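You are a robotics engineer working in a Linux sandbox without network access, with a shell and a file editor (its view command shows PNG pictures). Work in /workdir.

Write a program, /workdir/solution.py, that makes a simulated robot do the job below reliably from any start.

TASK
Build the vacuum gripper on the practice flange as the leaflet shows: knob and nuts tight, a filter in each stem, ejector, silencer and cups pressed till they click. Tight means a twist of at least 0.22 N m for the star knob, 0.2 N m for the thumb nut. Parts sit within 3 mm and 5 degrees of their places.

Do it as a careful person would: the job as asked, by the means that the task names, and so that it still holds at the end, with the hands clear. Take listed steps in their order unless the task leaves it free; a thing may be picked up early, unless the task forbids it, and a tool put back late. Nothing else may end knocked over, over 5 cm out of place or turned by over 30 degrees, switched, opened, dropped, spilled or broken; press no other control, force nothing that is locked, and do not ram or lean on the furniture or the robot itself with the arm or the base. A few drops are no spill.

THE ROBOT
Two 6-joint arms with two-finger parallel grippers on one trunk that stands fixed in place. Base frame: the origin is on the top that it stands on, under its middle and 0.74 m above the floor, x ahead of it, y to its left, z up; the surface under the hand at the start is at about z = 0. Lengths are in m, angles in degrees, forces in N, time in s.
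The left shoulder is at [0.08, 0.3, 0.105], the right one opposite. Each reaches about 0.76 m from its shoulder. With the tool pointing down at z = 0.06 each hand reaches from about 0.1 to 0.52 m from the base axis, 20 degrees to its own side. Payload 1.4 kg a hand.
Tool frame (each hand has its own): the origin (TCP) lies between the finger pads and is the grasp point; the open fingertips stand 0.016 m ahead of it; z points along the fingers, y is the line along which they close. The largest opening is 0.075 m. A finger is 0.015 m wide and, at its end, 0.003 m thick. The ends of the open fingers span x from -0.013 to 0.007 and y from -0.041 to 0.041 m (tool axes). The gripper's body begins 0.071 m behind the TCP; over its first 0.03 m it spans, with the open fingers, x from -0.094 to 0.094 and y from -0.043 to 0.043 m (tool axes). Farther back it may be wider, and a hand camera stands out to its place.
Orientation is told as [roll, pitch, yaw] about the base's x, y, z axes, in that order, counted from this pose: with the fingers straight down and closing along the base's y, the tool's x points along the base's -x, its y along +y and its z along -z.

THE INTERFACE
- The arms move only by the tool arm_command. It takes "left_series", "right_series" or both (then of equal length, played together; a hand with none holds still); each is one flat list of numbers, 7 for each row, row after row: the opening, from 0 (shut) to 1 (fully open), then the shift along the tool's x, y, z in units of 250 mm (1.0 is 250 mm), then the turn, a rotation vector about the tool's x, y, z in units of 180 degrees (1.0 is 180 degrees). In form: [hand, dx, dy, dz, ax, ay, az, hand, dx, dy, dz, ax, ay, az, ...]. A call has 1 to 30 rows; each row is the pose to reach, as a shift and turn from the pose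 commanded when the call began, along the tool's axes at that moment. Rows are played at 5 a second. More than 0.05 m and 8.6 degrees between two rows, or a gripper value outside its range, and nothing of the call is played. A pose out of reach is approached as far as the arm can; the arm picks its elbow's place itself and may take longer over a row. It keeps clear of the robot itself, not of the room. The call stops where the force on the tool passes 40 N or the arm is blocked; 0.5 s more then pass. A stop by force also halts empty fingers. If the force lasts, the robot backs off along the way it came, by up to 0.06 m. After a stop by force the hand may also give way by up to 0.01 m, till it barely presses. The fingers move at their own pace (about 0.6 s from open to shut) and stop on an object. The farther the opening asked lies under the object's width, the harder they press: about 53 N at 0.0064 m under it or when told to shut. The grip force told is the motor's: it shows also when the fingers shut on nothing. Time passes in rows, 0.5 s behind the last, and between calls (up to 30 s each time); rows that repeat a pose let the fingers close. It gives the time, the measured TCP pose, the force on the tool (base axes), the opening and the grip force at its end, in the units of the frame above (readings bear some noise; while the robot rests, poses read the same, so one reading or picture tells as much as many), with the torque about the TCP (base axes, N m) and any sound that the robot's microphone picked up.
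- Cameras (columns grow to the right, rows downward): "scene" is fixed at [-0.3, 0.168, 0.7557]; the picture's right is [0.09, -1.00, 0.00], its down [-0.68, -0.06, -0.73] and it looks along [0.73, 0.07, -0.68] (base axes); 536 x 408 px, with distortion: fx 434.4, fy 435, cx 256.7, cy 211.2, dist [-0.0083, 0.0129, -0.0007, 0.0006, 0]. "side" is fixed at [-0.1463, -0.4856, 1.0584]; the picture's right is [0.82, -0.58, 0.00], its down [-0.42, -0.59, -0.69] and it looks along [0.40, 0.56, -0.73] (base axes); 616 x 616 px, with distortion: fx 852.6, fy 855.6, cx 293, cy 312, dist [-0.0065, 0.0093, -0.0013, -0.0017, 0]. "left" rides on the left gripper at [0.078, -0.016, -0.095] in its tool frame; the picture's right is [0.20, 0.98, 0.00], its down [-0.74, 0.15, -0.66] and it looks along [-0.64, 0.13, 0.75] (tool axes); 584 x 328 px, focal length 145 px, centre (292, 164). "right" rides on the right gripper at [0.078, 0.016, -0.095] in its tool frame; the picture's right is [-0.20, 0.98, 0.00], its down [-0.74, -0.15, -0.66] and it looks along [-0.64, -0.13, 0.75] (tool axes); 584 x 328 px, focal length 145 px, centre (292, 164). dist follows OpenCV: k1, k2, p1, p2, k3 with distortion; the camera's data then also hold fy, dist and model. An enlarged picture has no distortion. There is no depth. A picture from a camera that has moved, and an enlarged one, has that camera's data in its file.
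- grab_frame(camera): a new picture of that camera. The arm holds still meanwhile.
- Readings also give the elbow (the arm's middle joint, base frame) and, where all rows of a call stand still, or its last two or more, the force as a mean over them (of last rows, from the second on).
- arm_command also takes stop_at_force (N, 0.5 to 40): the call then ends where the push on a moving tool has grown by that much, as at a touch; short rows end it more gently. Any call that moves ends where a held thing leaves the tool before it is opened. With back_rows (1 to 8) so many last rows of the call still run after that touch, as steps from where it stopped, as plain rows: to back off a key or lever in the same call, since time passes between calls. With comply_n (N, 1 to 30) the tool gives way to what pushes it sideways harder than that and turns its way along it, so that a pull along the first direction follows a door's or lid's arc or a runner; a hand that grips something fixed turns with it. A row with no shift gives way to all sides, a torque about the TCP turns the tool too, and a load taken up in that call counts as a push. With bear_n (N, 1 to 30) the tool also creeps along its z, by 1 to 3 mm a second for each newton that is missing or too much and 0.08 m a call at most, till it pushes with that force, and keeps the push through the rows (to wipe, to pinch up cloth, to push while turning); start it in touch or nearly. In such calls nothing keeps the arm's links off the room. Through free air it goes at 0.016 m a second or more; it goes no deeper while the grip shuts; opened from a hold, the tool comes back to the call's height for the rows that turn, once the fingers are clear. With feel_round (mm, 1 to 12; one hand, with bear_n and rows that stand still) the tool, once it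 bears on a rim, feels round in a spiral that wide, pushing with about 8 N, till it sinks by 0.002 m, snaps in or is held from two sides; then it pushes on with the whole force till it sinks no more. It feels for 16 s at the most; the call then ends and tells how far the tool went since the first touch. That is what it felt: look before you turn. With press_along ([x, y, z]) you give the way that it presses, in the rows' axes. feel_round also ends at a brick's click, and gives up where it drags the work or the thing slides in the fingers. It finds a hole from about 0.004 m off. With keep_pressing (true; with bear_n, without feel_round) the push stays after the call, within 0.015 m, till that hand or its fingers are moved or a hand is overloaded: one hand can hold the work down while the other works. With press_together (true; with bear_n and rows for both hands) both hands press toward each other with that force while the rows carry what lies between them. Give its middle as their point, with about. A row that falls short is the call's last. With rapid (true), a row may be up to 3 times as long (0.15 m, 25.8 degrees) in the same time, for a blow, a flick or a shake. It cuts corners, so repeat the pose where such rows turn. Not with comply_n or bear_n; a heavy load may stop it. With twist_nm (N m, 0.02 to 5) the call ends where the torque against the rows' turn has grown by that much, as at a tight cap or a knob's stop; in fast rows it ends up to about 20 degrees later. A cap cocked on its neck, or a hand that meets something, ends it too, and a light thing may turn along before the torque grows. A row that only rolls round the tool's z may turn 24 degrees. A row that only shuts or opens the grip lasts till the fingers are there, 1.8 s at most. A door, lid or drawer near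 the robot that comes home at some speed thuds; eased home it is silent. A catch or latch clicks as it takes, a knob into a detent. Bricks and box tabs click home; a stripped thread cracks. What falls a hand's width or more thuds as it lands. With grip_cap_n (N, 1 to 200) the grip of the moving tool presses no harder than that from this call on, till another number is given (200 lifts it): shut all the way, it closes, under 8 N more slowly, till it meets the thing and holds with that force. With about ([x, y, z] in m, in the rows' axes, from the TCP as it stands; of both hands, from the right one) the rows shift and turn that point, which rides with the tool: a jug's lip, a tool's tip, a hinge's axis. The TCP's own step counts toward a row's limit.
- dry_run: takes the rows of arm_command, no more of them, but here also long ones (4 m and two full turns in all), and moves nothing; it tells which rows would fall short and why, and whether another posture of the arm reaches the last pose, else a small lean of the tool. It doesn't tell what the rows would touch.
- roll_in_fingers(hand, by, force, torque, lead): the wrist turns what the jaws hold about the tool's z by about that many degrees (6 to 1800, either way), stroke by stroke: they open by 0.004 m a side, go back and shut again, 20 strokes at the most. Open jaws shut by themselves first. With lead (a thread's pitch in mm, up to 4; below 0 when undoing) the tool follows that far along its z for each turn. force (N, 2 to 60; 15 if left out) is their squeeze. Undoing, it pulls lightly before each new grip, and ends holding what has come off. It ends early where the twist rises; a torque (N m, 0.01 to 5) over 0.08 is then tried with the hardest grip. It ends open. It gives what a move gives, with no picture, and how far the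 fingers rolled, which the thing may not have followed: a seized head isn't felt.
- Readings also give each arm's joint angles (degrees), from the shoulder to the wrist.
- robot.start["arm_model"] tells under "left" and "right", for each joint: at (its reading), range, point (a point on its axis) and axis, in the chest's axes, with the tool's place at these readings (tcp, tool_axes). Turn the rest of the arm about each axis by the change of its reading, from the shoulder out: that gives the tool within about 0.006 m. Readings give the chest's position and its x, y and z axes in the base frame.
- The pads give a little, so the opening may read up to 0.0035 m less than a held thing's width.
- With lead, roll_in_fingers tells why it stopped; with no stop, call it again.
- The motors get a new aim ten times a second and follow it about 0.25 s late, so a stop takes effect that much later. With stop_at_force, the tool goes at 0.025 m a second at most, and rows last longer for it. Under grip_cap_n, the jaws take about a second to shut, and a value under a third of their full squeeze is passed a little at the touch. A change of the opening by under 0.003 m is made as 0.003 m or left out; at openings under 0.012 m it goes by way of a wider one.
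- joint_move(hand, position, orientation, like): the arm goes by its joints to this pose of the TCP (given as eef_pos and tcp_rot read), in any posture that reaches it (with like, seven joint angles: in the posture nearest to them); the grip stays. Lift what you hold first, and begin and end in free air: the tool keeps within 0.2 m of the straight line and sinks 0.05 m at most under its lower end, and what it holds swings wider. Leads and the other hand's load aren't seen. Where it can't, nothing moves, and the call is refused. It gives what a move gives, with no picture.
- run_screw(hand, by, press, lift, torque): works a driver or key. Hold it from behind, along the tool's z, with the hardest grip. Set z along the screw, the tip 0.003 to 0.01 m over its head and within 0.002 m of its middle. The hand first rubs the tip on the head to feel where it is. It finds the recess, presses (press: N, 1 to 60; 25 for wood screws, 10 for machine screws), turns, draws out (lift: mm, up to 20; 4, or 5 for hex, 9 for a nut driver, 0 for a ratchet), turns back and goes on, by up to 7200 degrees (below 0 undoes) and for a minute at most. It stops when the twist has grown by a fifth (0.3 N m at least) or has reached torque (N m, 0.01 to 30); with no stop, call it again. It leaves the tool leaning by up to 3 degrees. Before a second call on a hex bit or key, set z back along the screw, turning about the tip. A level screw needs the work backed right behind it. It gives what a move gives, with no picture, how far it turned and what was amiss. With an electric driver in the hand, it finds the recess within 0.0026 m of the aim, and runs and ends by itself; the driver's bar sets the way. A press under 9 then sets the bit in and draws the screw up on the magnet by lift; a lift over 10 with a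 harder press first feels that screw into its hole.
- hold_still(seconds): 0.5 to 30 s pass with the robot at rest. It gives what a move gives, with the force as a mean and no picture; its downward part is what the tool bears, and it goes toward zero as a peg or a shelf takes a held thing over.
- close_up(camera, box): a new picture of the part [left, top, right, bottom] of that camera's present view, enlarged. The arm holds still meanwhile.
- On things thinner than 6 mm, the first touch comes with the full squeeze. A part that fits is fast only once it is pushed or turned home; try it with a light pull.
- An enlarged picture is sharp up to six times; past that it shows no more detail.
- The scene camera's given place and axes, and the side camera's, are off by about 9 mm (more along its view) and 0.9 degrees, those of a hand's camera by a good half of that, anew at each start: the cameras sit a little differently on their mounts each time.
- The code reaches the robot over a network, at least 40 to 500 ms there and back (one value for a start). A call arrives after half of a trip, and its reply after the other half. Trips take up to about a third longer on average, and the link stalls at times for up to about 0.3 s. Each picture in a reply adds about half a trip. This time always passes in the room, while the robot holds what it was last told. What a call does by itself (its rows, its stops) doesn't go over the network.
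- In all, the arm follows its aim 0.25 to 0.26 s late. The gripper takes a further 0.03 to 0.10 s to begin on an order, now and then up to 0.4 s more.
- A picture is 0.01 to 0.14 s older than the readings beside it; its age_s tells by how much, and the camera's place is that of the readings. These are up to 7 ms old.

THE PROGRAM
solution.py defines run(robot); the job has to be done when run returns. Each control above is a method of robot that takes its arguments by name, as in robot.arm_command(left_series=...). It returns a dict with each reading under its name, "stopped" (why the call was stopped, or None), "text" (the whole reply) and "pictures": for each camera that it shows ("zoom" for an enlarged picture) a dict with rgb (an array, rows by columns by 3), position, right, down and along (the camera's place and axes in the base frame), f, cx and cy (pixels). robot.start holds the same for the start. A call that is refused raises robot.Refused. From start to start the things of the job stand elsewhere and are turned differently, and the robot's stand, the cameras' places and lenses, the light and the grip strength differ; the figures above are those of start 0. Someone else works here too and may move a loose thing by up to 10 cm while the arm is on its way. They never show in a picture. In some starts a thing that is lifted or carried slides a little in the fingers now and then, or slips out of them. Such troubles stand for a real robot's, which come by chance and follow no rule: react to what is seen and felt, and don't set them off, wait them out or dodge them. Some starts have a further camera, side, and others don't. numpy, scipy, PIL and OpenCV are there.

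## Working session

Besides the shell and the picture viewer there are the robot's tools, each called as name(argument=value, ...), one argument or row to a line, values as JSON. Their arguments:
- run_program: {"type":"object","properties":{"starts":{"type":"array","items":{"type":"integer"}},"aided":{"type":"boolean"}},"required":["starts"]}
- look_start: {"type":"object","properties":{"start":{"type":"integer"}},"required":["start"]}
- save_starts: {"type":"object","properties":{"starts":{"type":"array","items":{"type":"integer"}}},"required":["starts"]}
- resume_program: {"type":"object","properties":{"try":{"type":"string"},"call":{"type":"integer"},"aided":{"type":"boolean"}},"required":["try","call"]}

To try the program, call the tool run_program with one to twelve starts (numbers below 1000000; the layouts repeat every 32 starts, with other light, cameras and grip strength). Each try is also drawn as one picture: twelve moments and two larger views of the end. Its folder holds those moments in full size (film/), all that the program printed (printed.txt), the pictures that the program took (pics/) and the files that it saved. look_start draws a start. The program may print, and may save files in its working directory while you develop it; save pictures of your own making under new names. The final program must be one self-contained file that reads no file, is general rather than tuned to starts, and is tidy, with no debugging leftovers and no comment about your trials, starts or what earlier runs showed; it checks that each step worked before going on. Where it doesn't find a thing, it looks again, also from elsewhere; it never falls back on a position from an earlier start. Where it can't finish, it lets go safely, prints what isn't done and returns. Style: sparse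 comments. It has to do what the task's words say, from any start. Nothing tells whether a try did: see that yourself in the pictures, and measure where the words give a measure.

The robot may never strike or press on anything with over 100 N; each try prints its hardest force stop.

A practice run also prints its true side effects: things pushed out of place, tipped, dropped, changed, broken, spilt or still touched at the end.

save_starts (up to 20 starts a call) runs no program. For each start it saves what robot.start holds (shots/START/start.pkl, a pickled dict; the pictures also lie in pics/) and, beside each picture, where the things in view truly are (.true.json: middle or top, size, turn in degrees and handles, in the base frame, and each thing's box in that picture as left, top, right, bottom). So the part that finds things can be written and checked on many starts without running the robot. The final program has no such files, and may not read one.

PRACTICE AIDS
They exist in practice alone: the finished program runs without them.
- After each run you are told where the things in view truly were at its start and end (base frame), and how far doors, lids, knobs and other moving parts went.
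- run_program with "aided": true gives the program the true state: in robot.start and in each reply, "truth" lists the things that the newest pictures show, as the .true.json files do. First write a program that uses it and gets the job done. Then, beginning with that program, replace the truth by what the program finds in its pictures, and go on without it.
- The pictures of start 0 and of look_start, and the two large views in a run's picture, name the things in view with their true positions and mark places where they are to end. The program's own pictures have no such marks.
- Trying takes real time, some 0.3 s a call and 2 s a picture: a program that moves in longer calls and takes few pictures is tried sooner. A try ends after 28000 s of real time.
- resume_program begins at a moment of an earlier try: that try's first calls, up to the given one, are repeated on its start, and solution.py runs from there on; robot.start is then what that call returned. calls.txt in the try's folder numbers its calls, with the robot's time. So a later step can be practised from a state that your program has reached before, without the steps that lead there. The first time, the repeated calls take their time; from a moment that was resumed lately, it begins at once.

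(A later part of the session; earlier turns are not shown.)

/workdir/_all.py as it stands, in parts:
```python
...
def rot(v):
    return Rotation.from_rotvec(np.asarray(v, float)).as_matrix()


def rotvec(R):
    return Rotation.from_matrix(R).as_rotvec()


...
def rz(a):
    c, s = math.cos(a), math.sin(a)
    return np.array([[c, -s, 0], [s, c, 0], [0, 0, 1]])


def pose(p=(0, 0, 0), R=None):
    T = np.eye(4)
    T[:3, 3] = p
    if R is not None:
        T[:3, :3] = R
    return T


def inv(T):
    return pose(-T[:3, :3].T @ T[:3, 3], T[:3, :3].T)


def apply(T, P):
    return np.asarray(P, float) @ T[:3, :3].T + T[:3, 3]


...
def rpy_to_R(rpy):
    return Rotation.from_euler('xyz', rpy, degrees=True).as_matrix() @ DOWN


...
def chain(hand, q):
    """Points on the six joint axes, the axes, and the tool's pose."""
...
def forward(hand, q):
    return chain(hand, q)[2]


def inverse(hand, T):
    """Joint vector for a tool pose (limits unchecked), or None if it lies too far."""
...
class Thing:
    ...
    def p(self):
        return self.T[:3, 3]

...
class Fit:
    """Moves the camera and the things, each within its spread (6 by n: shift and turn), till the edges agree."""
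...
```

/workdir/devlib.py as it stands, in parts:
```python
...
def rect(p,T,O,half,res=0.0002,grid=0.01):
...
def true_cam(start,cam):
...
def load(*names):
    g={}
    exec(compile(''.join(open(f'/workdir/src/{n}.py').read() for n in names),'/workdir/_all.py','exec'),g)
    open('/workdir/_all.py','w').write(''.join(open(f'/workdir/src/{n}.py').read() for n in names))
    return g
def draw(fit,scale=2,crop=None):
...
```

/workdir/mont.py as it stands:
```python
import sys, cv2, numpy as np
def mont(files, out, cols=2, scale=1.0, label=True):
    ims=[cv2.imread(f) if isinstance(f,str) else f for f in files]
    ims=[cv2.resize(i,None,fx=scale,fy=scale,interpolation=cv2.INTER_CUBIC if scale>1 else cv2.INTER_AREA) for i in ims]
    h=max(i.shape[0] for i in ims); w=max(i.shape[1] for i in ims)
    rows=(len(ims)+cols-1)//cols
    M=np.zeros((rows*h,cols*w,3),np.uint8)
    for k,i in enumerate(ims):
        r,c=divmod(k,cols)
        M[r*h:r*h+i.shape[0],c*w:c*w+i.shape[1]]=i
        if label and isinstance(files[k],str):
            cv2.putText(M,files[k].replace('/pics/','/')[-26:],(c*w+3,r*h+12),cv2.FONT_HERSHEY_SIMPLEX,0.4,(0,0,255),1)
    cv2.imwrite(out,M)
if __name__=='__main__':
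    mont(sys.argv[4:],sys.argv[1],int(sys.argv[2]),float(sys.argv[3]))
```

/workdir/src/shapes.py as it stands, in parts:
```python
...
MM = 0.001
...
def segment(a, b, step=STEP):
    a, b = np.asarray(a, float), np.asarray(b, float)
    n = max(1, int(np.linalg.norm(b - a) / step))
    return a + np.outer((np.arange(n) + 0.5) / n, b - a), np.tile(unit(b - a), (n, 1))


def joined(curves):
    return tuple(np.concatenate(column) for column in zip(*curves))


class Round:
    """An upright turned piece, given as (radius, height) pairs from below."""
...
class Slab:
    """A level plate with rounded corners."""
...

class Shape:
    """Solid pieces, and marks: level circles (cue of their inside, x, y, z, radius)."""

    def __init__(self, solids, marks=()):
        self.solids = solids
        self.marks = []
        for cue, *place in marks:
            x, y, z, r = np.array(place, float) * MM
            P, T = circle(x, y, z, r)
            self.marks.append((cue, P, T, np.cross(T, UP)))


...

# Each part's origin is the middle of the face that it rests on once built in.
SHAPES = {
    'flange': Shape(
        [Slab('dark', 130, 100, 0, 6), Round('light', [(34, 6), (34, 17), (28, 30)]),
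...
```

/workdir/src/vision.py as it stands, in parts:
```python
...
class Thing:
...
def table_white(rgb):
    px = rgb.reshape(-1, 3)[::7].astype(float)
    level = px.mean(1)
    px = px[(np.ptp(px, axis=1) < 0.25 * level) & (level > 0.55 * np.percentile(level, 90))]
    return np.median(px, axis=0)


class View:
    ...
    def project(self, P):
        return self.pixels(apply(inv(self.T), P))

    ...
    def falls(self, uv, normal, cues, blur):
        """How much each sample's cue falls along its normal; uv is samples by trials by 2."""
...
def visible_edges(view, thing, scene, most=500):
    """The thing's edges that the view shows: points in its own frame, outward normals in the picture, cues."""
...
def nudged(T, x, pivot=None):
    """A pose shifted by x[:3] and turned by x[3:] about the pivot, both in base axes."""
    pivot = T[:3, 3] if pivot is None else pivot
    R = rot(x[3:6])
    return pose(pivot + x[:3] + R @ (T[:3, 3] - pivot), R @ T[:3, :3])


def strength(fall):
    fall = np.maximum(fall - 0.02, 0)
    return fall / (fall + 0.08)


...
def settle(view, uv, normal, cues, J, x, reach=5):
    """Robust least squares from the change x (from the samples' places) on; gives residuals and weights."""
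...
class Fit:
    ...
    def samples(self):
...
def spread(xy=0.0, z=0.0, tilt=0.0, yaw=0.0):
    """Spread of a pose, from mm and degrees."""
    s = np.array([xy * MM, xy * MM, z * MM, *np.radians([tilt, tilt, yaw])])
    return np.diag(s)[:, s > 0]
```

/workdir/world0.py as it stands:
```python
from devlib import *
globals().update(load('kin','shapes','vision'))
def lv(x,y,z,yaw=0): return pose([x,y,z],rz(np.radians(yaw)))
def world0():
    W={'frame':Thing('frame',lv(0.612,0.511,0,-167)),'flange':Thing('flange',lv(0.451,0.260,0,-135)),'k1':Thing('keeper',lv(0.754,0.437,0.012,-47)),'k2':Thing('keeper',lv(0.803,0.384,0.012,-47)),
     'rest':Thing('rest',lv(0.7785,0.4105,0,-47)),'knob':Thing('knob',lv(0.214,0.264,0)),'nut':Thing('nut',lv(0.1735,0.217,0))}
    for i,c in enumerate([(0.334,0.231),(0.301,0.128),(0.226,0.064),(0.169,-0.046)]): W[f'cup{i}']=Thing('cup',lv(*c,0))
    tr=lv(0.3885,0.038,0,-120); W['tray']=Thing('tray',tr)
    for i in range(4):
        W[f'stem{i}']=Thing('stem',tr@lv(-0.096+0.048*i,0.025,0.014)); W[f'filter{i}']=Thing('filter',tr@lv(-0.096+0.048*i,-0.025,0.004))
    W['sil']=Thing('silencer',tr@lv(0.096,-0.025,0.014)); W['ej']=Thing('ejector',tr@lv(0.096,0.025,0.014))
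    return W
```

View /workdir/v/a.png

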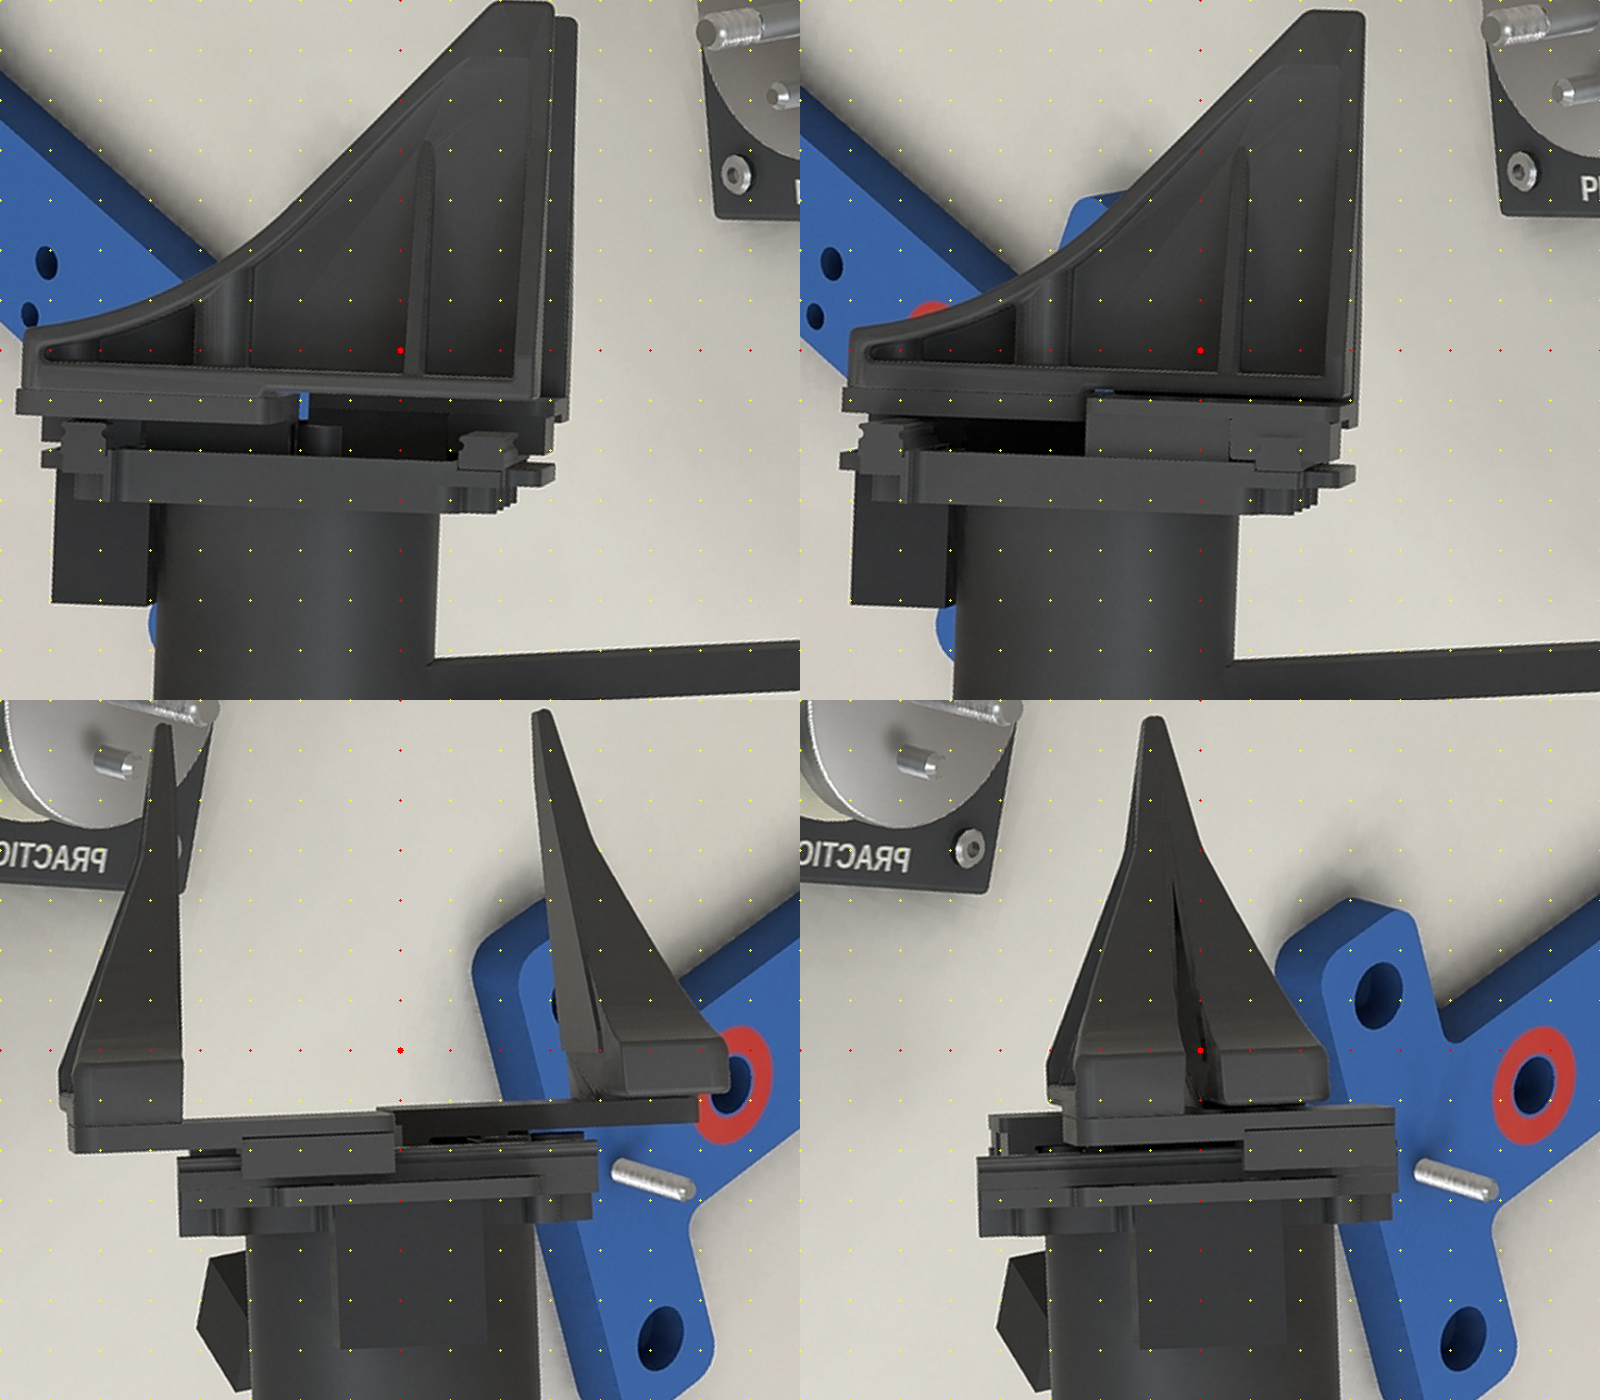

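```bash
cd /workdir; python3 - <<'E'
s=open('src/shapes.py').read()
s=s.replace('''class Shape:''','''class Wedge:
    """A piece of oblong section, given as rows (z, x0, x1, y0, y1)."""

    def __init__(self, cue, rows):
        self.cue = cue
        self.z, *self.sides = np.array(rows, float).T * MM
        self.z0, self.z1 = self.z[0], self.z[-1]
        x0, x1, y0, y1 = self.sides
        ribs = np.array([np.stack([x, y, self.z], 1) for x, y in ((x0, y0), (x1, y0), (x1, y1), (x0, y1))])
        self.centre = (ribs.min((0, 1)) + ribs.max((0, 1))) / 2
        self.size = np.linalg.norm(ribs - self.centre, axis=2).max()
        self.outline = joined([segment(a, b, MM) for rib in ribs for a, b in zip(rib, rib[1:])]
                              + [segment(ribs[k - 1, -1], ribs[k, -1], 0.3 * MM) for k in range(4)])

    def inside(self, P):
        x0, x1, y0, y1 = (np.interp(P[..., 2], self.z, side) for side in self.sides)
        return (P[..., 0] > x0) & (P[..., 0] < x1) & (P[..., 1] > y0) & (P[..., 1] < y1)

    def edges(self, eye):
        return self.outline


class Shape:''')
s=s.replace('''# Each part's origin''','''FINGER = [(-65, -94, 7, 25), (-47, -94, 7, 24), (-35, -58, 7, 18), (-12, -33, 7, 7), (16, -5.5, 7, 2.2)]


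def finger(sign):
    rows = [(z, x0, x1, *sorted((0, sign * y))) for z, x0, x1, y in FINGER]
    return Shape([Wedge(None, rows[:4]), Wedge('dark', rows[3:])])


# Each part's origin''')
s=s.replace('''    'flange': Shape(''','''    'finger+': finger(1), 'finger-': finger(-1),
    'palm': Shape([Slab(None, 106, 92, -86, -58, 0, (-44, 0)), Round(None, [(29, -165), (29, -86)], (-44, 0))]),
    'flange': Shape(''')
open('src/shapes.py','w').write(s)
E
cat > t.py <<'E'
from world0 import *
L=pickle.load(open('runs/007_start0/log.pkl','rb'))
def hand_things(T,w): return [Thing('finger+',T@pose([0,w/2,0])),Thing('finger-',T@pose([0,-w/2,0])),Thing('palm',T)]
white=table_white(L[5]['pic']['rgb']); ims=[]
for l in L[4::2]:
    v=View(l['pic'],white); off=pose([0,0,1]); v.T=off@inv(l['T'])@v.T; C0=v.T
    H=hand_things(off,l['width'])
    f=Fit(v,{H[0]:None,H[1]:None},H,camera=spread(4,4,0.5,0.5))
    print(l['width'],(v.T[:3,3]-C0[:3,3])*1000,np.degrees(rotvec(v.T[:3,:3]@C0[:3,:3].T)),f.support.values())
    ims.append(draw(f,2,(700,400)))
mont(ims[:2]+ims[3:],'v/a.png',2,1)
D=[]
for s in range(32):
    st=pickle.load(open(f'shots/{s}/start.pkl','rb'))
    for h in('left','right'):
        T=pose(st[h+'_eef_pos'],rpy_to_R(st[h+'_tcp_rot']))
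        v=View(st['pictures'][h]); off=pose([0,0,1]); v.T=off@inv(T)@v.T; C0=v.T
        H=hand_things(off,st[h+'_gripper_width'])
        f=Fit(v,{H[0]:None,H[1]:None},H,camera=spread(4,4,0.4,0.4))
        D.append([*(v.T[:3,3]-C0[:3,3])*1000,*np.degrees(rotvec(v.T[:3,:3]@C0[:3,:3].T)),min(f.support.values()),*(C0[:3,3]-[0,0,1])*1000,*(v.T[:3,3]-[0,0,1])*1000])
D=np.array(D)
for d in (D[::2],D[1::2]):
    d=d[d[:,6]>0.6]; print(len(d),d.mean(0).round(2),'\n',d.std(0).round(2))
E
rm -f v/*.png; python3 t.py
```

```text
0.0749 [-3.2987  1.0029  2.6843] [-0.0026  0.4519 -0.2141] dict_values([0.7102803738317757, 0.7844827586206896])
0.0562 [-3.0853  1.8794  2.0541] [0.2956 0.5812 0.3103] dict_values([0.7543859649122807, 0.8205128205128205])
0.0382 [-3.2264  3.4533  1.9926] [0.4246 0.7452 1.2147] dict_values([0.8, 0.8169014084507042])
0.0191 [-4.3827  2.6251  5.1326] [-0.1623  0.5208  1.0789] dict_values([0.853448275862069, 0.6111111111111112])
0.0 [ 10.0316  -2.1797 -11.352 ] [-0.0447 -0.8113 -0.5225] dict_values([1.0, 1.0])
24 [  0.05   0.45   2.37   0.08   0.22  -0.07   0.85  77.48 -16.21 -95.39  77.53 -15.76 -93.02] 
 [3.2  3.7  4.5  0.19 0.1  0.24 0.09 0.77 0.96 0.19 3.2  3.36 4.53]
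32 [  0.85   0.24   2.58  -0.08   0.31  -0.     0.93  77.93  16.17 -96.    78.77  16.41 -93.42] 
 [4.64 2.66 4.54 0.14 0.08 0.14 0.05 0.25 0.19 0.26 4.55 2.66 4.55]
```

View /workdir/v/a.png

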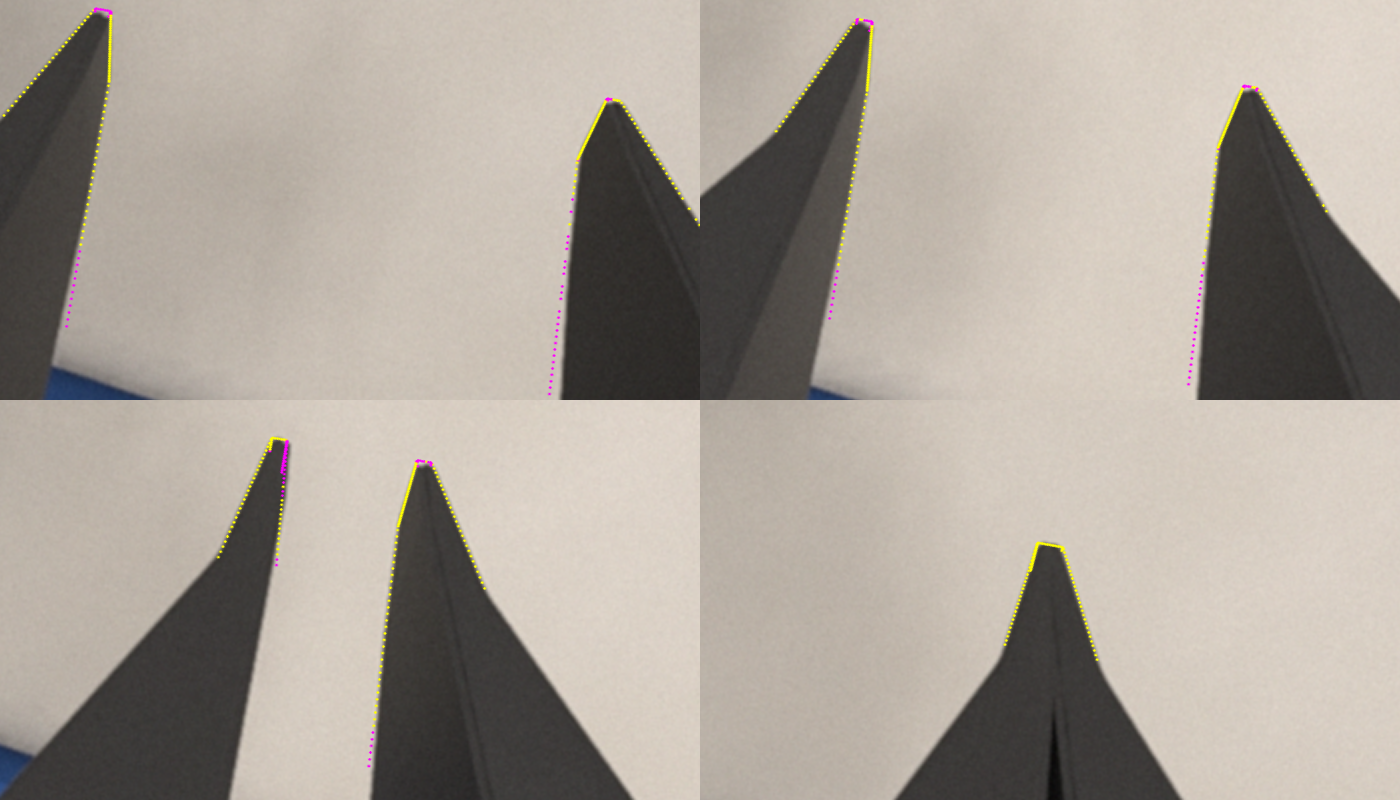

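```bash
cd /workdir; cat > refine.py <<'E'
from world0 import *
from scipy.spatial import cKDTree
def refine(par,sig,apply_par,fits,iters=5,h=0.25,verbose=True):
    """fits: list of (view, spreads dict, scene, camera spread). apply_par(par) updates shapes/poses."""
    names=list(sig); p0=dict(par)
    def edges(v,things,scene):
        out=[]
        for t in things:
            P,n,c=visible_edges(v,t,scene,2000); out.append((v.project(apply(t.T,P)),n,c))
        return out
    for it in range(iters):
        apply_par(par); data=[]
        for v,sp,scene,cam in fits:
            f=Fit(v,sp,scene,camera=cam,wide=False)
            f.edges=[visible_edges(v,t,f.scene,2000) for t in f.things]
            uv,n,c,J,who=f.samples()
            _,_,_,target=settle(v,uv,n,c,J*0,np.zeros(J.shape[2]),4)
            fall=v.falls((uv+n*target[:,None])[:,None],n,c,1)[:,0]
            w=strength(fall)/(1+(target/(2.0 if it<2 else 1.2))**2)**2
            data.append([f,uv,n,c,(n[:,:,None]*J).sum(1),who,target,w,np.zeros((len(uv),len(names)))])
        for k,nm in enumerate(names):
            q=dict(par); q[nm]+=h; apply_par(q)
            for d in data:
                f,uv,n,c,_,who,_,w,G=d
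                for j,(u2,n2,c2) in enumerate(edges(f.view,f.things,f.scene)):
                    m=who==j
                    if not m.any() or not len(u2): continue
                    dist,i=cKDTree(np.c_[u2,n2*8,c2*100]).query(np.c_[uv[m],n[m]*8,c[m]*100])
                    nm_=n[m]+n2[i]; nm_/=np.linalg.norm(nm_,axis=1,keepdims=True)+1e-9
                    G[m,k]=np.where(dist<12,np.clip(((u2[i]-uv[m])*nm_).sum(1)/h,-15,15),0)
        H=np.diag([1/sig[n]**2 for n in names]); b=np.array([(p0[n]-par[n])/sig[n]**2 for n in names]); rms=[]
        for f,uv,n,c,N,who,t,w,G in data:
            w=w/0.25*0.3; S=np.linalg.inv(N.T@(N*w[:,None])+np.eye(N.shape[1])); B=G.T@(N*w[:,None])
            H+=G.T@(G*w[:,None])-B@S@B.T; b+=G.T@(w*t)-B@S@(N.T@(w*t)); rms.append(np.mean(list(f.support.values())))
        s=np.linalg.solve(H,b)
        for k,nm in enumerate(names): par[nm]+=s[k]
    apply_par(par); sd=np.sqrt(np.diag(np.linalg.inv(H)))
    print(' '.join(f'{n}={par[n]:.2f}({e:.2f})' for n,e in zip(names,sd)),'support',np.round(rms,2))
    return [Fit(v,sp,scene,camera=cam,wide=False) for v,sp,scene,cam in fits]
def hand_things(T,w): return [Thing('finger+',T@pose([0,w/2,0])),Thing('finger-',T@pose([0,-w/2,0])),Thing('palm',T)]
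E
cat > t.py <<'E'
from refine import *
L=pickle.load(open('runs/007_start0/log.pkl','rb'))
white=table_white(L[5]['pic']['rgb']); off=pose([0,0,1]); fits=[]; Hs=[]
for l in L[4::2]:
    v=View(l['pic'],white); v.T=off@inv(l['T'])@v.T
    H=hand_things(off,l['width']); fits.append((v,{H[0]:None,H[1]:None},H,spread(0.01,0.01))); Hs.append(H)
C0=fits[0][0].T
par=dict(cx=-3.2,cy=1.5,cz=2.3,ra=0.1,rb=0.4,rc=0.0,a0=0,a1=2.2,b0=0.5,b1=7,xt=-5.5,xb=-33,ch=1.0,zk=-12,c1=18,c0=1.5)
sig=dict(cx=3,cy=3,cz=3,ra=0.5,rb=0.1,rc=0.5,a0=1,a1=1,b0=1,b1=2,xt=1,ch=1,zk=2,c1=3,c0=2)
def ap(p):
    for (v,_,_,_),H in zip(fits,Hs):
        v.T=nudged(C0,np.r_[np.array([p['cx'],p['cy'],p['cz']])*MM,np.radians([p['ra'],p['rb'],p['rc']])])
        for t,s in zip(H[:2],(1,-1)):
            rows=[(-65,-94,7,2,25),(-47,-94,7,2,24),(-35,-58,7,p['c0'],p['c1']),(p['zk'],p['xb'],7,p['b0'],p['b1']),(15,p['xt']-1,7,p['a0'],p['a1']+0.15),(16,p['xt'],7-p['ch'],p['a0'],p['a1'])]
            rows=[(z,a,b,*sorted((s*c,s*d))) for z,a,b,c,d in rows]
            t.shape=Shape([Wedge('dark',rows)])
F=refine(par,sig,ap,fits,7,0.15)
mont([draw(f,1.3) for f in F[:2]+F[3:]],'v/a.png',2,1)
E
rm -f v/*.png; python3 t.py
```

```text
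cx=-3.66(0.15) cy=1.92(0.09) cz=2.48(0.18) ra=0.24(0.04) rb=0.53(0.08) rc=0.15(0.04) a0=-0.08(0.04) a1=1.88(0.06) b0=0.73(0.04) b1=7.48(0.11) xt=-5.89(0.25) ch=0.96(0.12) zk=-14.66(0.29) c1=16.14(0.12) c0=2.09(0.08) support [0.93 0.95 0.94 0.81 0.41]
```

View /workdir/v/a.png

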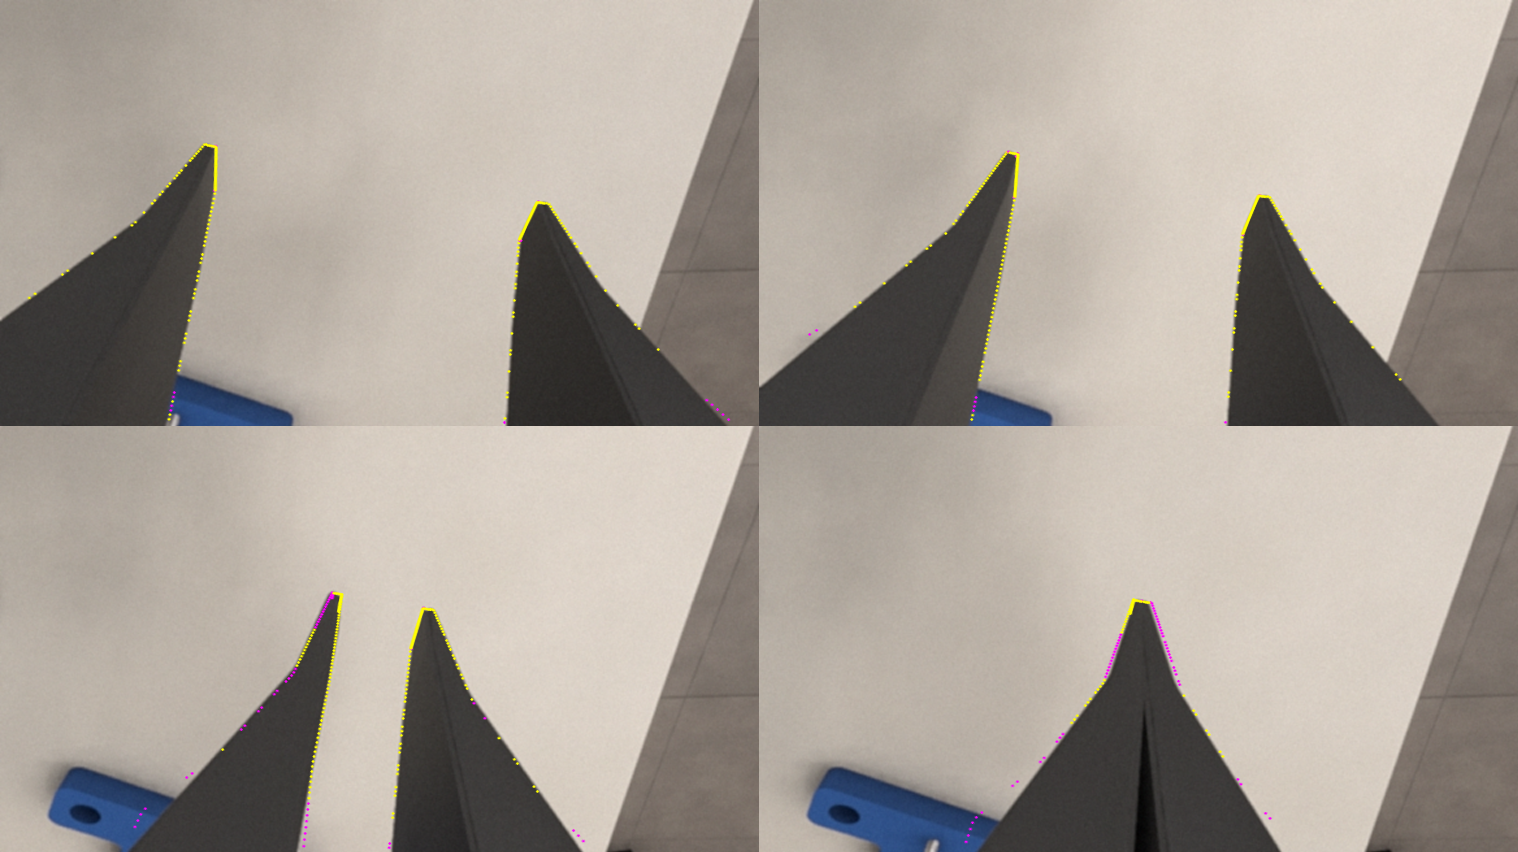

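```bash
cd /workdir; python3 - <<'E'
s=open('src/shapes.py').read()
i=s.index('FINGER = ['); j=s.index("# Each part's origin")
s=s[:i]+'''FINGER = [(-65, -94, 7, 2.5, 25), (-47, -94, 7, 2.5, 23), (-35, -58, 7, 2.1, 16.2), (-14.6, -35, 7, 0.75, 7.5),
          (15, -6.9, 7, -0.1, 2.05), (16, -5.9, 6, -0.1, 1.9)]


def finger(sign):
    rows = [(z, x0, x1, *sorted((sign * y0, sign * y1))) for z, x0, x1, y0, y1 in FINGER]
    return Shape([Wedge(None, rows[:3]), Wedge('dark', rows[2:4]), Wedge('dark', rows[3:])])


'''+s[j:]
open('src/shapes.py','w').write(s)
E
cat > t.py <<'E'
from refine import *
D=[]
for s in range(32):
    st=pickle.load(open(f'shots/{s}/start.pkl','rb'))
    for h in('left','right'):
        T=pose(st[h+'_eef_pos'],rpy_to_R(st[h+'_tcp_rot']))
        v=View(st['pictures'][h]); off=pose([0,0,1]); v.T=off@inv(T)@v.T; C0=v.T
        H=hand_things(off,st[h+'_gripper_width'])
        f=Fit(v,{H[0]:None,H[1]:None},H,camera=spread(4,4,0.4,0.4))
        D.append([*(v.T[:3,3]-C0[:3,3])*1000,*np.degrees(rotvec(v.T[:3,:3]@C0[:3,:3].T)),min(f.support.values()),*(v.T[:3,3]-[0,0,1])*1000,st['pictures'][h]['f']])
D=np.array(D)
for d in (D[::2],D[1::2]):
    d=d[d[:,6]>0.6]; print(len(d),d.mean(0).round(2),'\n',d.std(0).round(2))
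print(D[:8].round(2))
E
python3 t.py
cat > t.py <<'E'
from refine import *
W=world0()
for n,T in pickle.load(open('w0.pkl','rb')).items(): W[n].T=T
out=[]; ims=[]
for run in ('005','006'):
  L=pickle.load(open(f'runs/{run}_start0/log.pkl','rb'))
  for l in L:
    if l['tag']!='wide': continue
    v=View(l['pic']); C0=inv(l['T'])@v.T
    C=nudged(C0,np.r_[-0.0037,0.0019,0.0025,np.radians([0.24,0.5,0.15])])
    v.T=l['T']@C; T0=v.T
    use=[W[n] for n in W if W[n].kind in('frame','cup','flange','keeper','knob','tray','silencer','ejector','filter')]
    for k,sp in enumerate((spread(8,8,2.5,2.5),spread(4,4,1,1),spread(4,4,1,1))):
        H=hand_things(v.T@inv(C),l['width'])
        f=Fit(v,{t:None for t in use},list(W.values())+H,camera=sp,wide=k<2)
    Tt=v.T@inv(C)
    out.append((l['q'],l['T'],Tt,f.found.mean(),len(f.found)))
    print(np.degrees(l['q']).round(0),((Tt[:3,3]-l['T'][:3,3])*1000).round(1),np.degrees(rotvec(l['T'][:3,:3].T@Tt[:3,:3])).round(2),round(f.found.mean(),2),len(f.found))
    ims.append(draw(f,1.5))
pickle.dump(out,open('err0.pkl','wb'))
mont([ims[i] for i in(0,6,14,20)],'v/a.png',2,1)
E
rm -f v/*.png; time python3 t.py
```

```text
29 [ -0.77   0.74   2.53   0.09   0.37  -0.06   0.81  76.73 -15.52 -92.86 145.2 ] 
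 [3.19 3.51 4.75 0.22 0.12 0.2  0.08 3.19 3.15 4.75 0.  ]
32 [  0.06   0.12   2.49  -0.14   0.43  -0.01   0.92  77.98  16.29 -93.51 145.2 ] 
 [4.62 2.65 4.58 0.18 0.12 0.16 0.04 4.53 2.64 4.59 0.  ]
[[  -3.82    1.88    4.65    0.1     0.49    0.05    0.88   74.7   -15.22  -90.63  145.2 ]
 [  -0.19   -5.75    5.06   -0.06    0.55    0.04    0.92   77.49   10.69  -90.61  145.2 ]
 [  -4.42   -4.35    6.9     0.32    0.36    0.05    0.87   73.83  -19.25  -88.41  145.2 ]
 [  -5.73    2.8     9.48   -0.12    0.18   -0.09    0.92   71.98   19.16  -86.64  145.2 ]
 [  -0.63    4.23    6.74   -0.05    0.45   -0.2     0.88   75.94  -11.91  -88.78  145.2 ]
 [  -3.31    1.47    7.5    -0.11    0.37    0.08    0.9    74.83   17.87  -88.56  145.2 ]
 [   1.8    -2.01   -5.94    0.06    0.39    0.25    0.97   78.21  -17.64 -101.69  145.2 ]
 [  -7.38    0.02   -0.95   -0.32    0.35    0.3     0.95   71.5    16.13  -96.47  145.2 ]]
[-0.  2. 96. 67.  0. -0.] [-3.3  0.4 -4.5] [-0.35  4.19 -0.01] 0.82 1596
[-22.  -2. 100.  72.  -0.   0.] [-1.  10.1 -3.4] [-0.73  4.39 -0.12] 0.85 1790
[-47.   2.  96.  72.   0.  -0.] [ 3.1 19.7 -4.2] [-0.93  4.28  0.05] 0.85 2184
[-36.  19.  80.  76.   0.   0.] [ 1.3 13.6 -1.5] [-0.97  4.62  0.2 ] 0.86 2428
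[-32.  18.  82.  70.  -1.  40.] [ 0.2 11.9 -4.9] [-4.05  3.18  0.23] 0.88 1388
[-30.  12.  92.  67.  -1.  82.] [ 1.3 10.3 -7.7] [-5.67 -0.38  0.34] 0.9 1092
[-37.  21.  78.  72.  -0.   0.] [ 1.7 15.9 -3.3] [-0.93  4.55 -0.07] 0.86 2117
[-42.  18.  82.  70.   1. -40.] [ 3.  17.3 -4.4] [ 2.48  3.96 -0.01] 0.93 1007
[-45.  11.  92.  67.   1. -83.] [ 4.5 19.4 -7.3] [ 4.4   1.26 -0.11] 0.93 785
[-26. -13. 114.  49.   4. -39.] [ -0.6  11.1 -12.4] [2.55 3.49 0.59] 0.84 1964
[-19. -10. 111.  49.   0.   0.] [ -2.9   7.9 -11.8] [-0.51  4.21  0.36] 0.81 2006
[-19.  -4.  82.  73.  -0.   0.] [ -2.1   8.6 -10.9] [-0.47  4.27  0.17] 0.82 2083
[-28. -23.  95.  78.   0.   0.] [ -1.4  11.4 -11.7] [-0.56  4.18  0.24] 0.83 2451
[-36. -12. 110.  82.   0.   0.] [ 2.4 12.2 -0. ] [-1.02  4.41  0.02] 0.81 1646
[-35.   2. 115.  78.   0.   0.] [ 5.2 12.2  5.5] [-0.93  4.09 -0.23] 0.79 1361
[-50.  16.  99.  81.   1.  40.] [ 7.7 15.4  3.4] [-4.02  2.78  0.17] 0.85 882
[-10.  15.  89.  76.   0.  -0.] [-0.7  5.4  1.5] [-0.36  3.89 -0.17] 0.9 1455
[ 7. 28. 70. 72. -0.  0.] [-0.8 -3.2 -3.5] [0.05 4.41 0.55] 0.77 1135
[13. 23. 78. 69. -1. 55.] [ 1.3 -6.1 -5.8] [-4.16  2.28  0.12] 0.76 1186
[ 7. 28. 70. 72.  0. -0.] [-1.  -1.4 -3.8] [0.06 4.45 0.36] 0.75 1187
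[  1.  23.  78.  69.   1. -54.] [-2.   2.7 -5. ] [3.68 2.03 0.02] 0.8 2161
[17. 37. 64. 49.  1.  0.] [ -1.7 -11.4  -9.4] [-0.44  4.91 -0.07] 0.79 797
[20. 44. 56. 40. -0. -0.] [ -0.  -10.9 -15. ] [-0.3   4.78 -0.14] 0.78 940
[11. 50. 48. 37.  0. -0.] [ -2.7  -4.6 -17.7] [-0.21  4.52  0.07] 0.78 961
[ 9. 51. 51. 23. -0.  0.] [ -1.   -3.4 -21.6] [-0.32  4.59  0.06] 0.78 826
[10. 37. 56. 47.  0.  0.] [ -1.   -8.4 -14.2] [-0.35  4.76  0.12] 0.79 1000
[-0.  2. 96. 67. -0.  0.] [-3.3  0.4 -5.1] [-0.32  4.16 -0.05] 0.83 1603
[ 0.  2. 96. 67.  0. -0.] [-3.1 -0.5 -4.6] [-0.33  4.19  0.08] 0.83 1604
[ 38.   3. 100.  77.  -0.  -0.] [  5.8 -11.   -2.6] [0.76 4.21 0.32] 0.82 991
[ -0.   3. 107.  70.   0.   0.] [-0.9  0.2  0.8] [-0.56  4.24 -0.42] 0.93 904
[-15. -15. 132.  62.   0.  -0.] [-1.2  5.6 -0.4] [-0.42  3.94 -0.27] 0.77 929
[-14.  -6. 123.  43.  -0.  -0.] [-2.9  6.8 -6.9] [-0.6   4.7  -0.09] 0.75 1481
[-4. 30. 71. 69. -0.  0.] [-2.1  1.5 -2. ] [-0.26  4.48  0.34] 0.84 1192
[-4. 29. 74. 57.  0.  0.] [-2.8  2.8 -7. ] [-0.4   4.2   0.06] 0.76 1089
[ 1. 14. 95. 51. -2. 44.] [-1.5 -1.  -7.8] [-3.52  3.1   0.14] 0.74 1231
[-10.  14.  97.  50.   2. -44.] [-2.2  7.3 -8. ] [3.12 3.03 0.15] 0.79 2148
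[-15.  18.  85.  57.  -0.   0.] [-3.   5.9 -6.6] [-0.56  4.49  0.34] 0.82 1425
[-34.  30.  73.  62.  -0.  -0.] [ 0.4 16.7 -4.4] [-0.69  3.94  0.1 ] 0.74 1375
[-50.  31.  73.  56.   0.  -0.] [ 4.3 21.1 -9. ] [-0.86  4.79  0.3 ] 0.89 486
[-15.  18.  85.  57.   0.   0.] [-3.1  6.  -7.1] [-0.5   4.56  0.34] 0.82 1426
[21. 45. 54. 47. -0. -0.] [ -1.6  -9.9 -12.9] [-0.34  4.84 -0.27] 0.8 913
[11. 52. 50. 23.  0.  0.] [ -0.7  -4.4 -21.1] [-0.4   4.6  -0.04] 0.78 843
[18.  5. 93. 67.  0.  0.] [-0.3 -6.  -7.3] [0.48 4.1  0.15] 0.81 1296
[18.  5. 93. 67.  0.  0.] [-0.3 -5.8 -7. ] [0.45 4.16 0.14] 0.83 1133
real	0m20.815s
user	0m20.665s
sys	0m0.348s
```

```bash
cd /workdir; python3 - <<'E'
s=open('src/shapes.py').read()
i=s.index('FINGER = ['); j=s.index("\n\n\ndef finger")
s=s[:i]+'''FINGER = [(-68, -94, 6.5, 2.5, 25), (-50, -94, 6.5, 2.5, 23), (-38, -58.5, 6.5, 2.1, 16.2), (-17.6, -35.5, 6.5, 0.75, 7.5),
          (12, -7.4, 6.5, -0.1, 2.05), (13, -6.4, 5.5, -0.1, 1.9)]'''+s[j:]
s=s.replace("Slab(None, 106, 92, -86, -58","Slab(None, 106, 92, -89, -61").replace("[(29, -165), (29, -86)]","[(29, -165), (29, -89)]")
open('src/shapes.py','w').write(s)
E
cat > t.py <<'E'
from devlib import *
from scipy.optimize import least_squares
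D=pickle.load(open('err0.pkl','rb'))
def grav(q):
    P,A,T=chain('left',q)
    m=[(1.5,(P[1]+P[2])/2,1),(1.0,(P[2]+P[3])/2,2),(0.45,(P[3]+P[4])/2,3),(0.4,P[4],4),(0.7,apply(T,[-0.04,0,-0.09]),5)]
    return np.array([sum(np.cross(c-P[j],[0,0,-9.81*w])@A[j] for w,c,k in m if k>=j) for j in range(6)])
Q=np.array([inverse('left',d[1]) for d in D]); G=np.array([grav(q) for q in Q]); qm=Q.mean(0)
def run(name,n,fun):
    def res(x):
        r=[]
        for q,g,d in zip(Q,G,D):
            T=fun(x,q,g); E=np.r_[(T[:3,3]-d[2][:3,3])*1000,np.degrees(rotvec(T[:3,:3]@d[2][:3,:3].T))*3]; r.append(E)
        return np.r_[np.ravel(r),x*3]
    o=least_squares(res,np.zeros(n),loss='soft_l1'); r=o.fun[:-n].reshape(-1,6)/[1,1,1,3,3,3]
    print(name,'rms',r.std(0).round(2),'med',np.median(abs(r),0).round(2),'\n   ',o.x.round(3)); return r
tw=lambda x:pose(x[:3],rot(x[3:6]))
run('off+tool',12,lambda x,q,g:forward('left',q+x[6:12])@tw(x))
run('off+gain+tool',18,lambda x,q,g:forward('left',q+x[6:12]+x[12:18]*(q-qm))@tw(x))
run('off+grav+tool',18,lambda x,q,g:forward('left',q+x[6:12]+x[12:18]*g)@tw(x))
run('off+gain+grav+tool',24,lambda x,q,g:forward('left',q+x[6:12]+x[12:18]*(q-qm)+x[18:24]*g)@tw(x))
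r=run('off+gain+grav+tool+base',30,lambda x,q,g:tw(x[24:30])@forward('left',q+x[6:12]+x[12:18]*(q-qm)+x[18:24]*g)@tw(x))
print(np.c_[np.degrees(Q).round(0),r.round(1)][:30])
E
python3 t.py
```

```text
off+tool rms [3.22 7.94 3.14 0.47 0.36 0.22] med [2.71 5.53 2.03 0.2  0.21 0.16] 
    [-0.004  0.004  0.004  0.004  0.002 -0.004 -0.011  0.038 -0.043  0.08   0.015  0.004]
off+gain+tool rms [2.57 2.41 2.6  0.52 0.34 1.01] med [1.54 1.34 1.74 0.3  0.22 0.77] 
    [-0.001  0.     0.011 -0.001 -0.005  0.003  0.007  0.047 -0.081  0.115  0.008 -0.003 -0.046 -0.011  0.002 -0.023  0.206  0.005]
off+grav+tool rms [3.13 7.92 2.2  0.55 0.4  0.22] med [2.49 5.73 1.39 0.2  0.29 0.17] 
    [-0.004  0.003  0.009  0.003 -0.001 -0.004 -0.009  0.052 -0.177  0.099  0.013  0.004 -0.    -0.002  0.022 -0.    -0.129  0.018]
off+gain+grav+tool rms [2.38 2.71 1.92 0.57 0.42 0.99] med [1.35 1.32 1.02 0.27 0.32 0.77] 
    [-0.001  0.001  0.012 -0.001 -0.004  0.002  0.006  0.155 -0.247  0.117  0.007 -0.002 -0.045  0.106  0.01   0.005  0.039  0.003  0.    -0.015  0.03   0.005 -0.138 -0.331]
off+gain+grav+tool+base rms [0.57 1.18 0.82 0.2  0.2  0.19] med [0.46 0.75 0.48 0.18 0.15 0.11] 
    [ 0.001 -0.001 -0.006 -0.008 -0.01  -0.     0.002 -0.012  0.029  0.083 -0.001  0.    -0.002 -0.029 -0.003 -0.01  -0.058 -0.004  0.     0.003 -0.004  0.002 -0.087 -0.116  0.022  0.003 -0.01  -0.001
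 -0.018 -0.004]
[[ -0.    2.   96.   67.    0.   -0.    0.7   0.2  -0.6  -0.1   0.1  -0.1]
 [-22.   -2.  100.   72.   -0.    0.   -0.1  -0.6  -0.   -0.1  -0.1  -0.2]
 [-47.    2.   96.   72.    0.   -0.    0.8  -1.7  -0.1   0.2   0.   -0.1]
 [-37.   19.   80.   76.    0.    0.    0.5   0.8  -0.5  -0.2  -0.2   0.1]
 [-32.   18.   82.   70.   -1.   40.    0.8   0.2   0.4  -0.1  -0.2   0. ]
 [-30.   12.   91.   67.   -1.   83.    0.6   0.3   0.9  -0.3  -0.1  -0. ]
 [-37.   21.   78.   72.   -0.    0.   -0.3  -0.9  -0.5  -0.   -0.1  -0.2]
 [-42.   18.   82.   70.    1.  -40.    0.2   0.7  -0.4  -0.2  -0.2  -0.1]
 [-45.   11.   92.   67.    1.  -83.    0.9   0.    0.2  -0.3   0.4  -0.1]
 [-26.  -13.  114.   49.    4.  -39.   -0.5   1.1   0.2  -0.   -0.    0.1]
 [-19.  -11.  111.   49.   -0.    0.    0.2   0.6   0.3   0.    0.2   0.2]
 [-19.   -4.   81.   73.   -0.    0.   -0.4  -0.5  -0.8   0.1   0.    0. ]
 [-28.  -23.   95.   78.    0.    0.    0.3  -0.   -0.4   0.2   0.    0.1]
 [-36.  -12.  109.   82.    0.   -0.    0.4   1.1  -0.1  -0.2  -0.1  -0. ]
 [-35.    2.  115.   78.    0.    0.   -0.   -0.   -0.3   0.    0.1  -0.1]
 [-49.   16.   99.   81.    1.   39.    0.   -0.7  -0.3   0.    0.1   0.1]
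 [-10.   15.   89.   76.    0.   -0.    0.1  -1.1  -0.7   0.2   0.2  -0.3]
 [  7.   28.   69.   72.   -0.    0.   -0.9   0.4   0.6   0.2  -0.1   0.5]
 [ 13.   23.   78.   69.   -1.   55.   -0.6   0.6   1.6  -0.3   0.1  -0.1]
 [  7.   28.   70.   72.   -0.   -0.   -0.7  -1.4   0.9   0.2  -0.2   0.3]
 [  1.   23.   78.   69.    1.  -54.   -0.4  -1.2   0.6   0.2  -0.    0. ]
 [ 17.   37.   64.   49.    0.    0.    0.    3.7  -2.2  -0.3  -0.5  -0.3]
 [ 21.   44.   56.   40.   -0.   -0.   -0.5   1.7  -0.7  -0.3  -0.2  -0.2]
 [ 11.   50.   48.   37.    0.   -0.    1.1  -0.7   0.5  -0.2   0.   -0. ]
 [  9.   51.   51.   23.   -0.    0.    0.5  -0.8   0.7  -0.3   0.1  -0.1]
 [ 10.   37.   56.   47.    0.    0.   -1.2   3.8  -1.4  -0.3  -0.2  -0. ]
 [ -0.    2.   96.   67.   -0.    0.    0.7   0.2  -0.1  -0.    0.1  -0.1]
 [  0.    2.   96.   67.    0.   -0.    0.5   0.9  -0.5  -0.1   0.1  -0. ]
 [ 38.    3.  100.   77.   -0.   -0.   -0.3  -1.3   2.2   0.2   0.4   0.1]
 [  0.    3.  107.   70.   -0.   -0.    0.1   0.5  -0.2  -0.3  -0.1  -0.5]]
```

```bash
cd /workdir; cat > t.py <<'E'
from refine import *
LAY={}; ims=[]
for s in range(32):
    st=pickle.load(open(f'shots/{s}/start.pkl','rb')); th={}
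    for f in glob.glob(f'shots/{s}/pics/*.true.json'):
        for t in json.load(open(f))['things']: th[(t['name'],tuple(t['centre']))]=t
    th=list(th.values()); yaw=-90 if s in(3,5,6) else -135
    stem=np.array([t['centre'] for t in th if t['name']=='cup stem']).mean(0); fr=np.array([t['centre'] for t in th if t['name']=='gripper frame'][0])
    best=None; views=[]
    for cam in('side','scene'):
        v=View(st['pictures'][cam]); v.T=true_cam(s,cam)[0]; views.append(v)
    c=(stem*0.55+fr*0.45)*[1,1,0]
    g=np.stack(np.meshgrid(np.arange(-0.1,0.1,0.002),np.arange(-0.1,0.1,0.002)),-1).reshape(-1,2); G=np.c_[g,0*g[:,0]]
    t=Thing('flange',lv(*c,yaw)); sc=0
    for v in views:
        P,n,cu=visible_edges(v,t,[],200); uv=v.project(apply(t.T,P)[:,None]+G[None])
        sc=sc+strength(v.falls(uv,n,cu,1)).mean(0)**2
    t.T=lv(*(c+G[sc.argmax()]),yaw); fs=[]
    for v in views:
        t2=Thing('flange',t.T); f=Fit(v,{t2:spread(2,0,0,2)}); fs.append((f.support[t2],t2))
    sup,t=max(fs,key=lambda a:a[0])
    LAY[s]=dict(things=th,flange=t.T,cams={c:v.T for c,v in zip(('side','scene'),views)})
    print(s,t.p[:2].round(3),round(np.degrees(t.yaw),1),round(sup,2),end=' | ')
    if s in(0,1,3,5,6,10,21,27):
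        v=views[0]; p=dict(rgb=v.rgb,f=v.f[0],fy=v.f[1],cx=v.c[0],cy=v.c[1])
        ims.append(rect(p,v.T,pose(t.p,rz(t.yaw)),(0.45,0.35),0.002,0.05))
pickle.dump(LAY,open('lay.pkl','wb'))
mont(ims,'v/a.png',4,1)
E
rm -f v/*.png; python3 t.py
```

```text
0 [0.452 0.261] -134.9 0.88 | 1 [0.453 0.26 ] -135.7 0.48 | 2 [0.452 0.261] -134.8 0.89 | 3 [0.286 0.153] -90.0 0.95 | 4 [0.452 0.261] -135.0 0.95 | 5 [0.288 0.156] -89.6 0.82 | 6 [ 0.285 -0.249] -90.0 0.95 | 7 [0.452 0.261] -135.0 0.93 | 8 [0.452 0.26 ] -134.9 0.92 | 9 [0.452 0.26 ] -134.9 0.89 | 10 [0.453 0.261] -135.0 0.92 | 11 [0.453 0.261] -135.1 0.9 | 12 [0.452 0.261] -134.9 0.86 | 13 [0.452 0.261] -135.1 0.9 | 14 [0.453 0.26 ] -135.0 0.93 | 15 [0.452 0.26 ] -135.0 0.82 | 16 [0.452 0.26 ] -135.1 0.9 | 17 [0.454 0.262] -135.0 0.88 | 18 [0.451 0.26 ] -135.1 0.86 | 19 [0.452 0.26 ] -135.1 0.88 | 20 [0.454 0.261] -135.2 0.92 | 21 [0.488 0.297] -135.1 0.81 | 22 [0.452 0.26 ] -135.1 0.92 | 23 [0.486 0.296] -134.6 0.7 | 24 [0.487 0.296] -134.9 0.82 | 25 [0.451 0.259] -135.0 0.93 | 26 [0.451 0.261] -135.0 0.85 | 27 [0.487 0.296] -134.8 0.85 | 28 [0.452 0.26 ] -134.9 0.91 | 29 [0.451 0.261] -135.2 0.94 | 30 [0.488 0.296] -134.5 0.85 | 31 [0.452 0.261] -135.0 0.91 | 
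```

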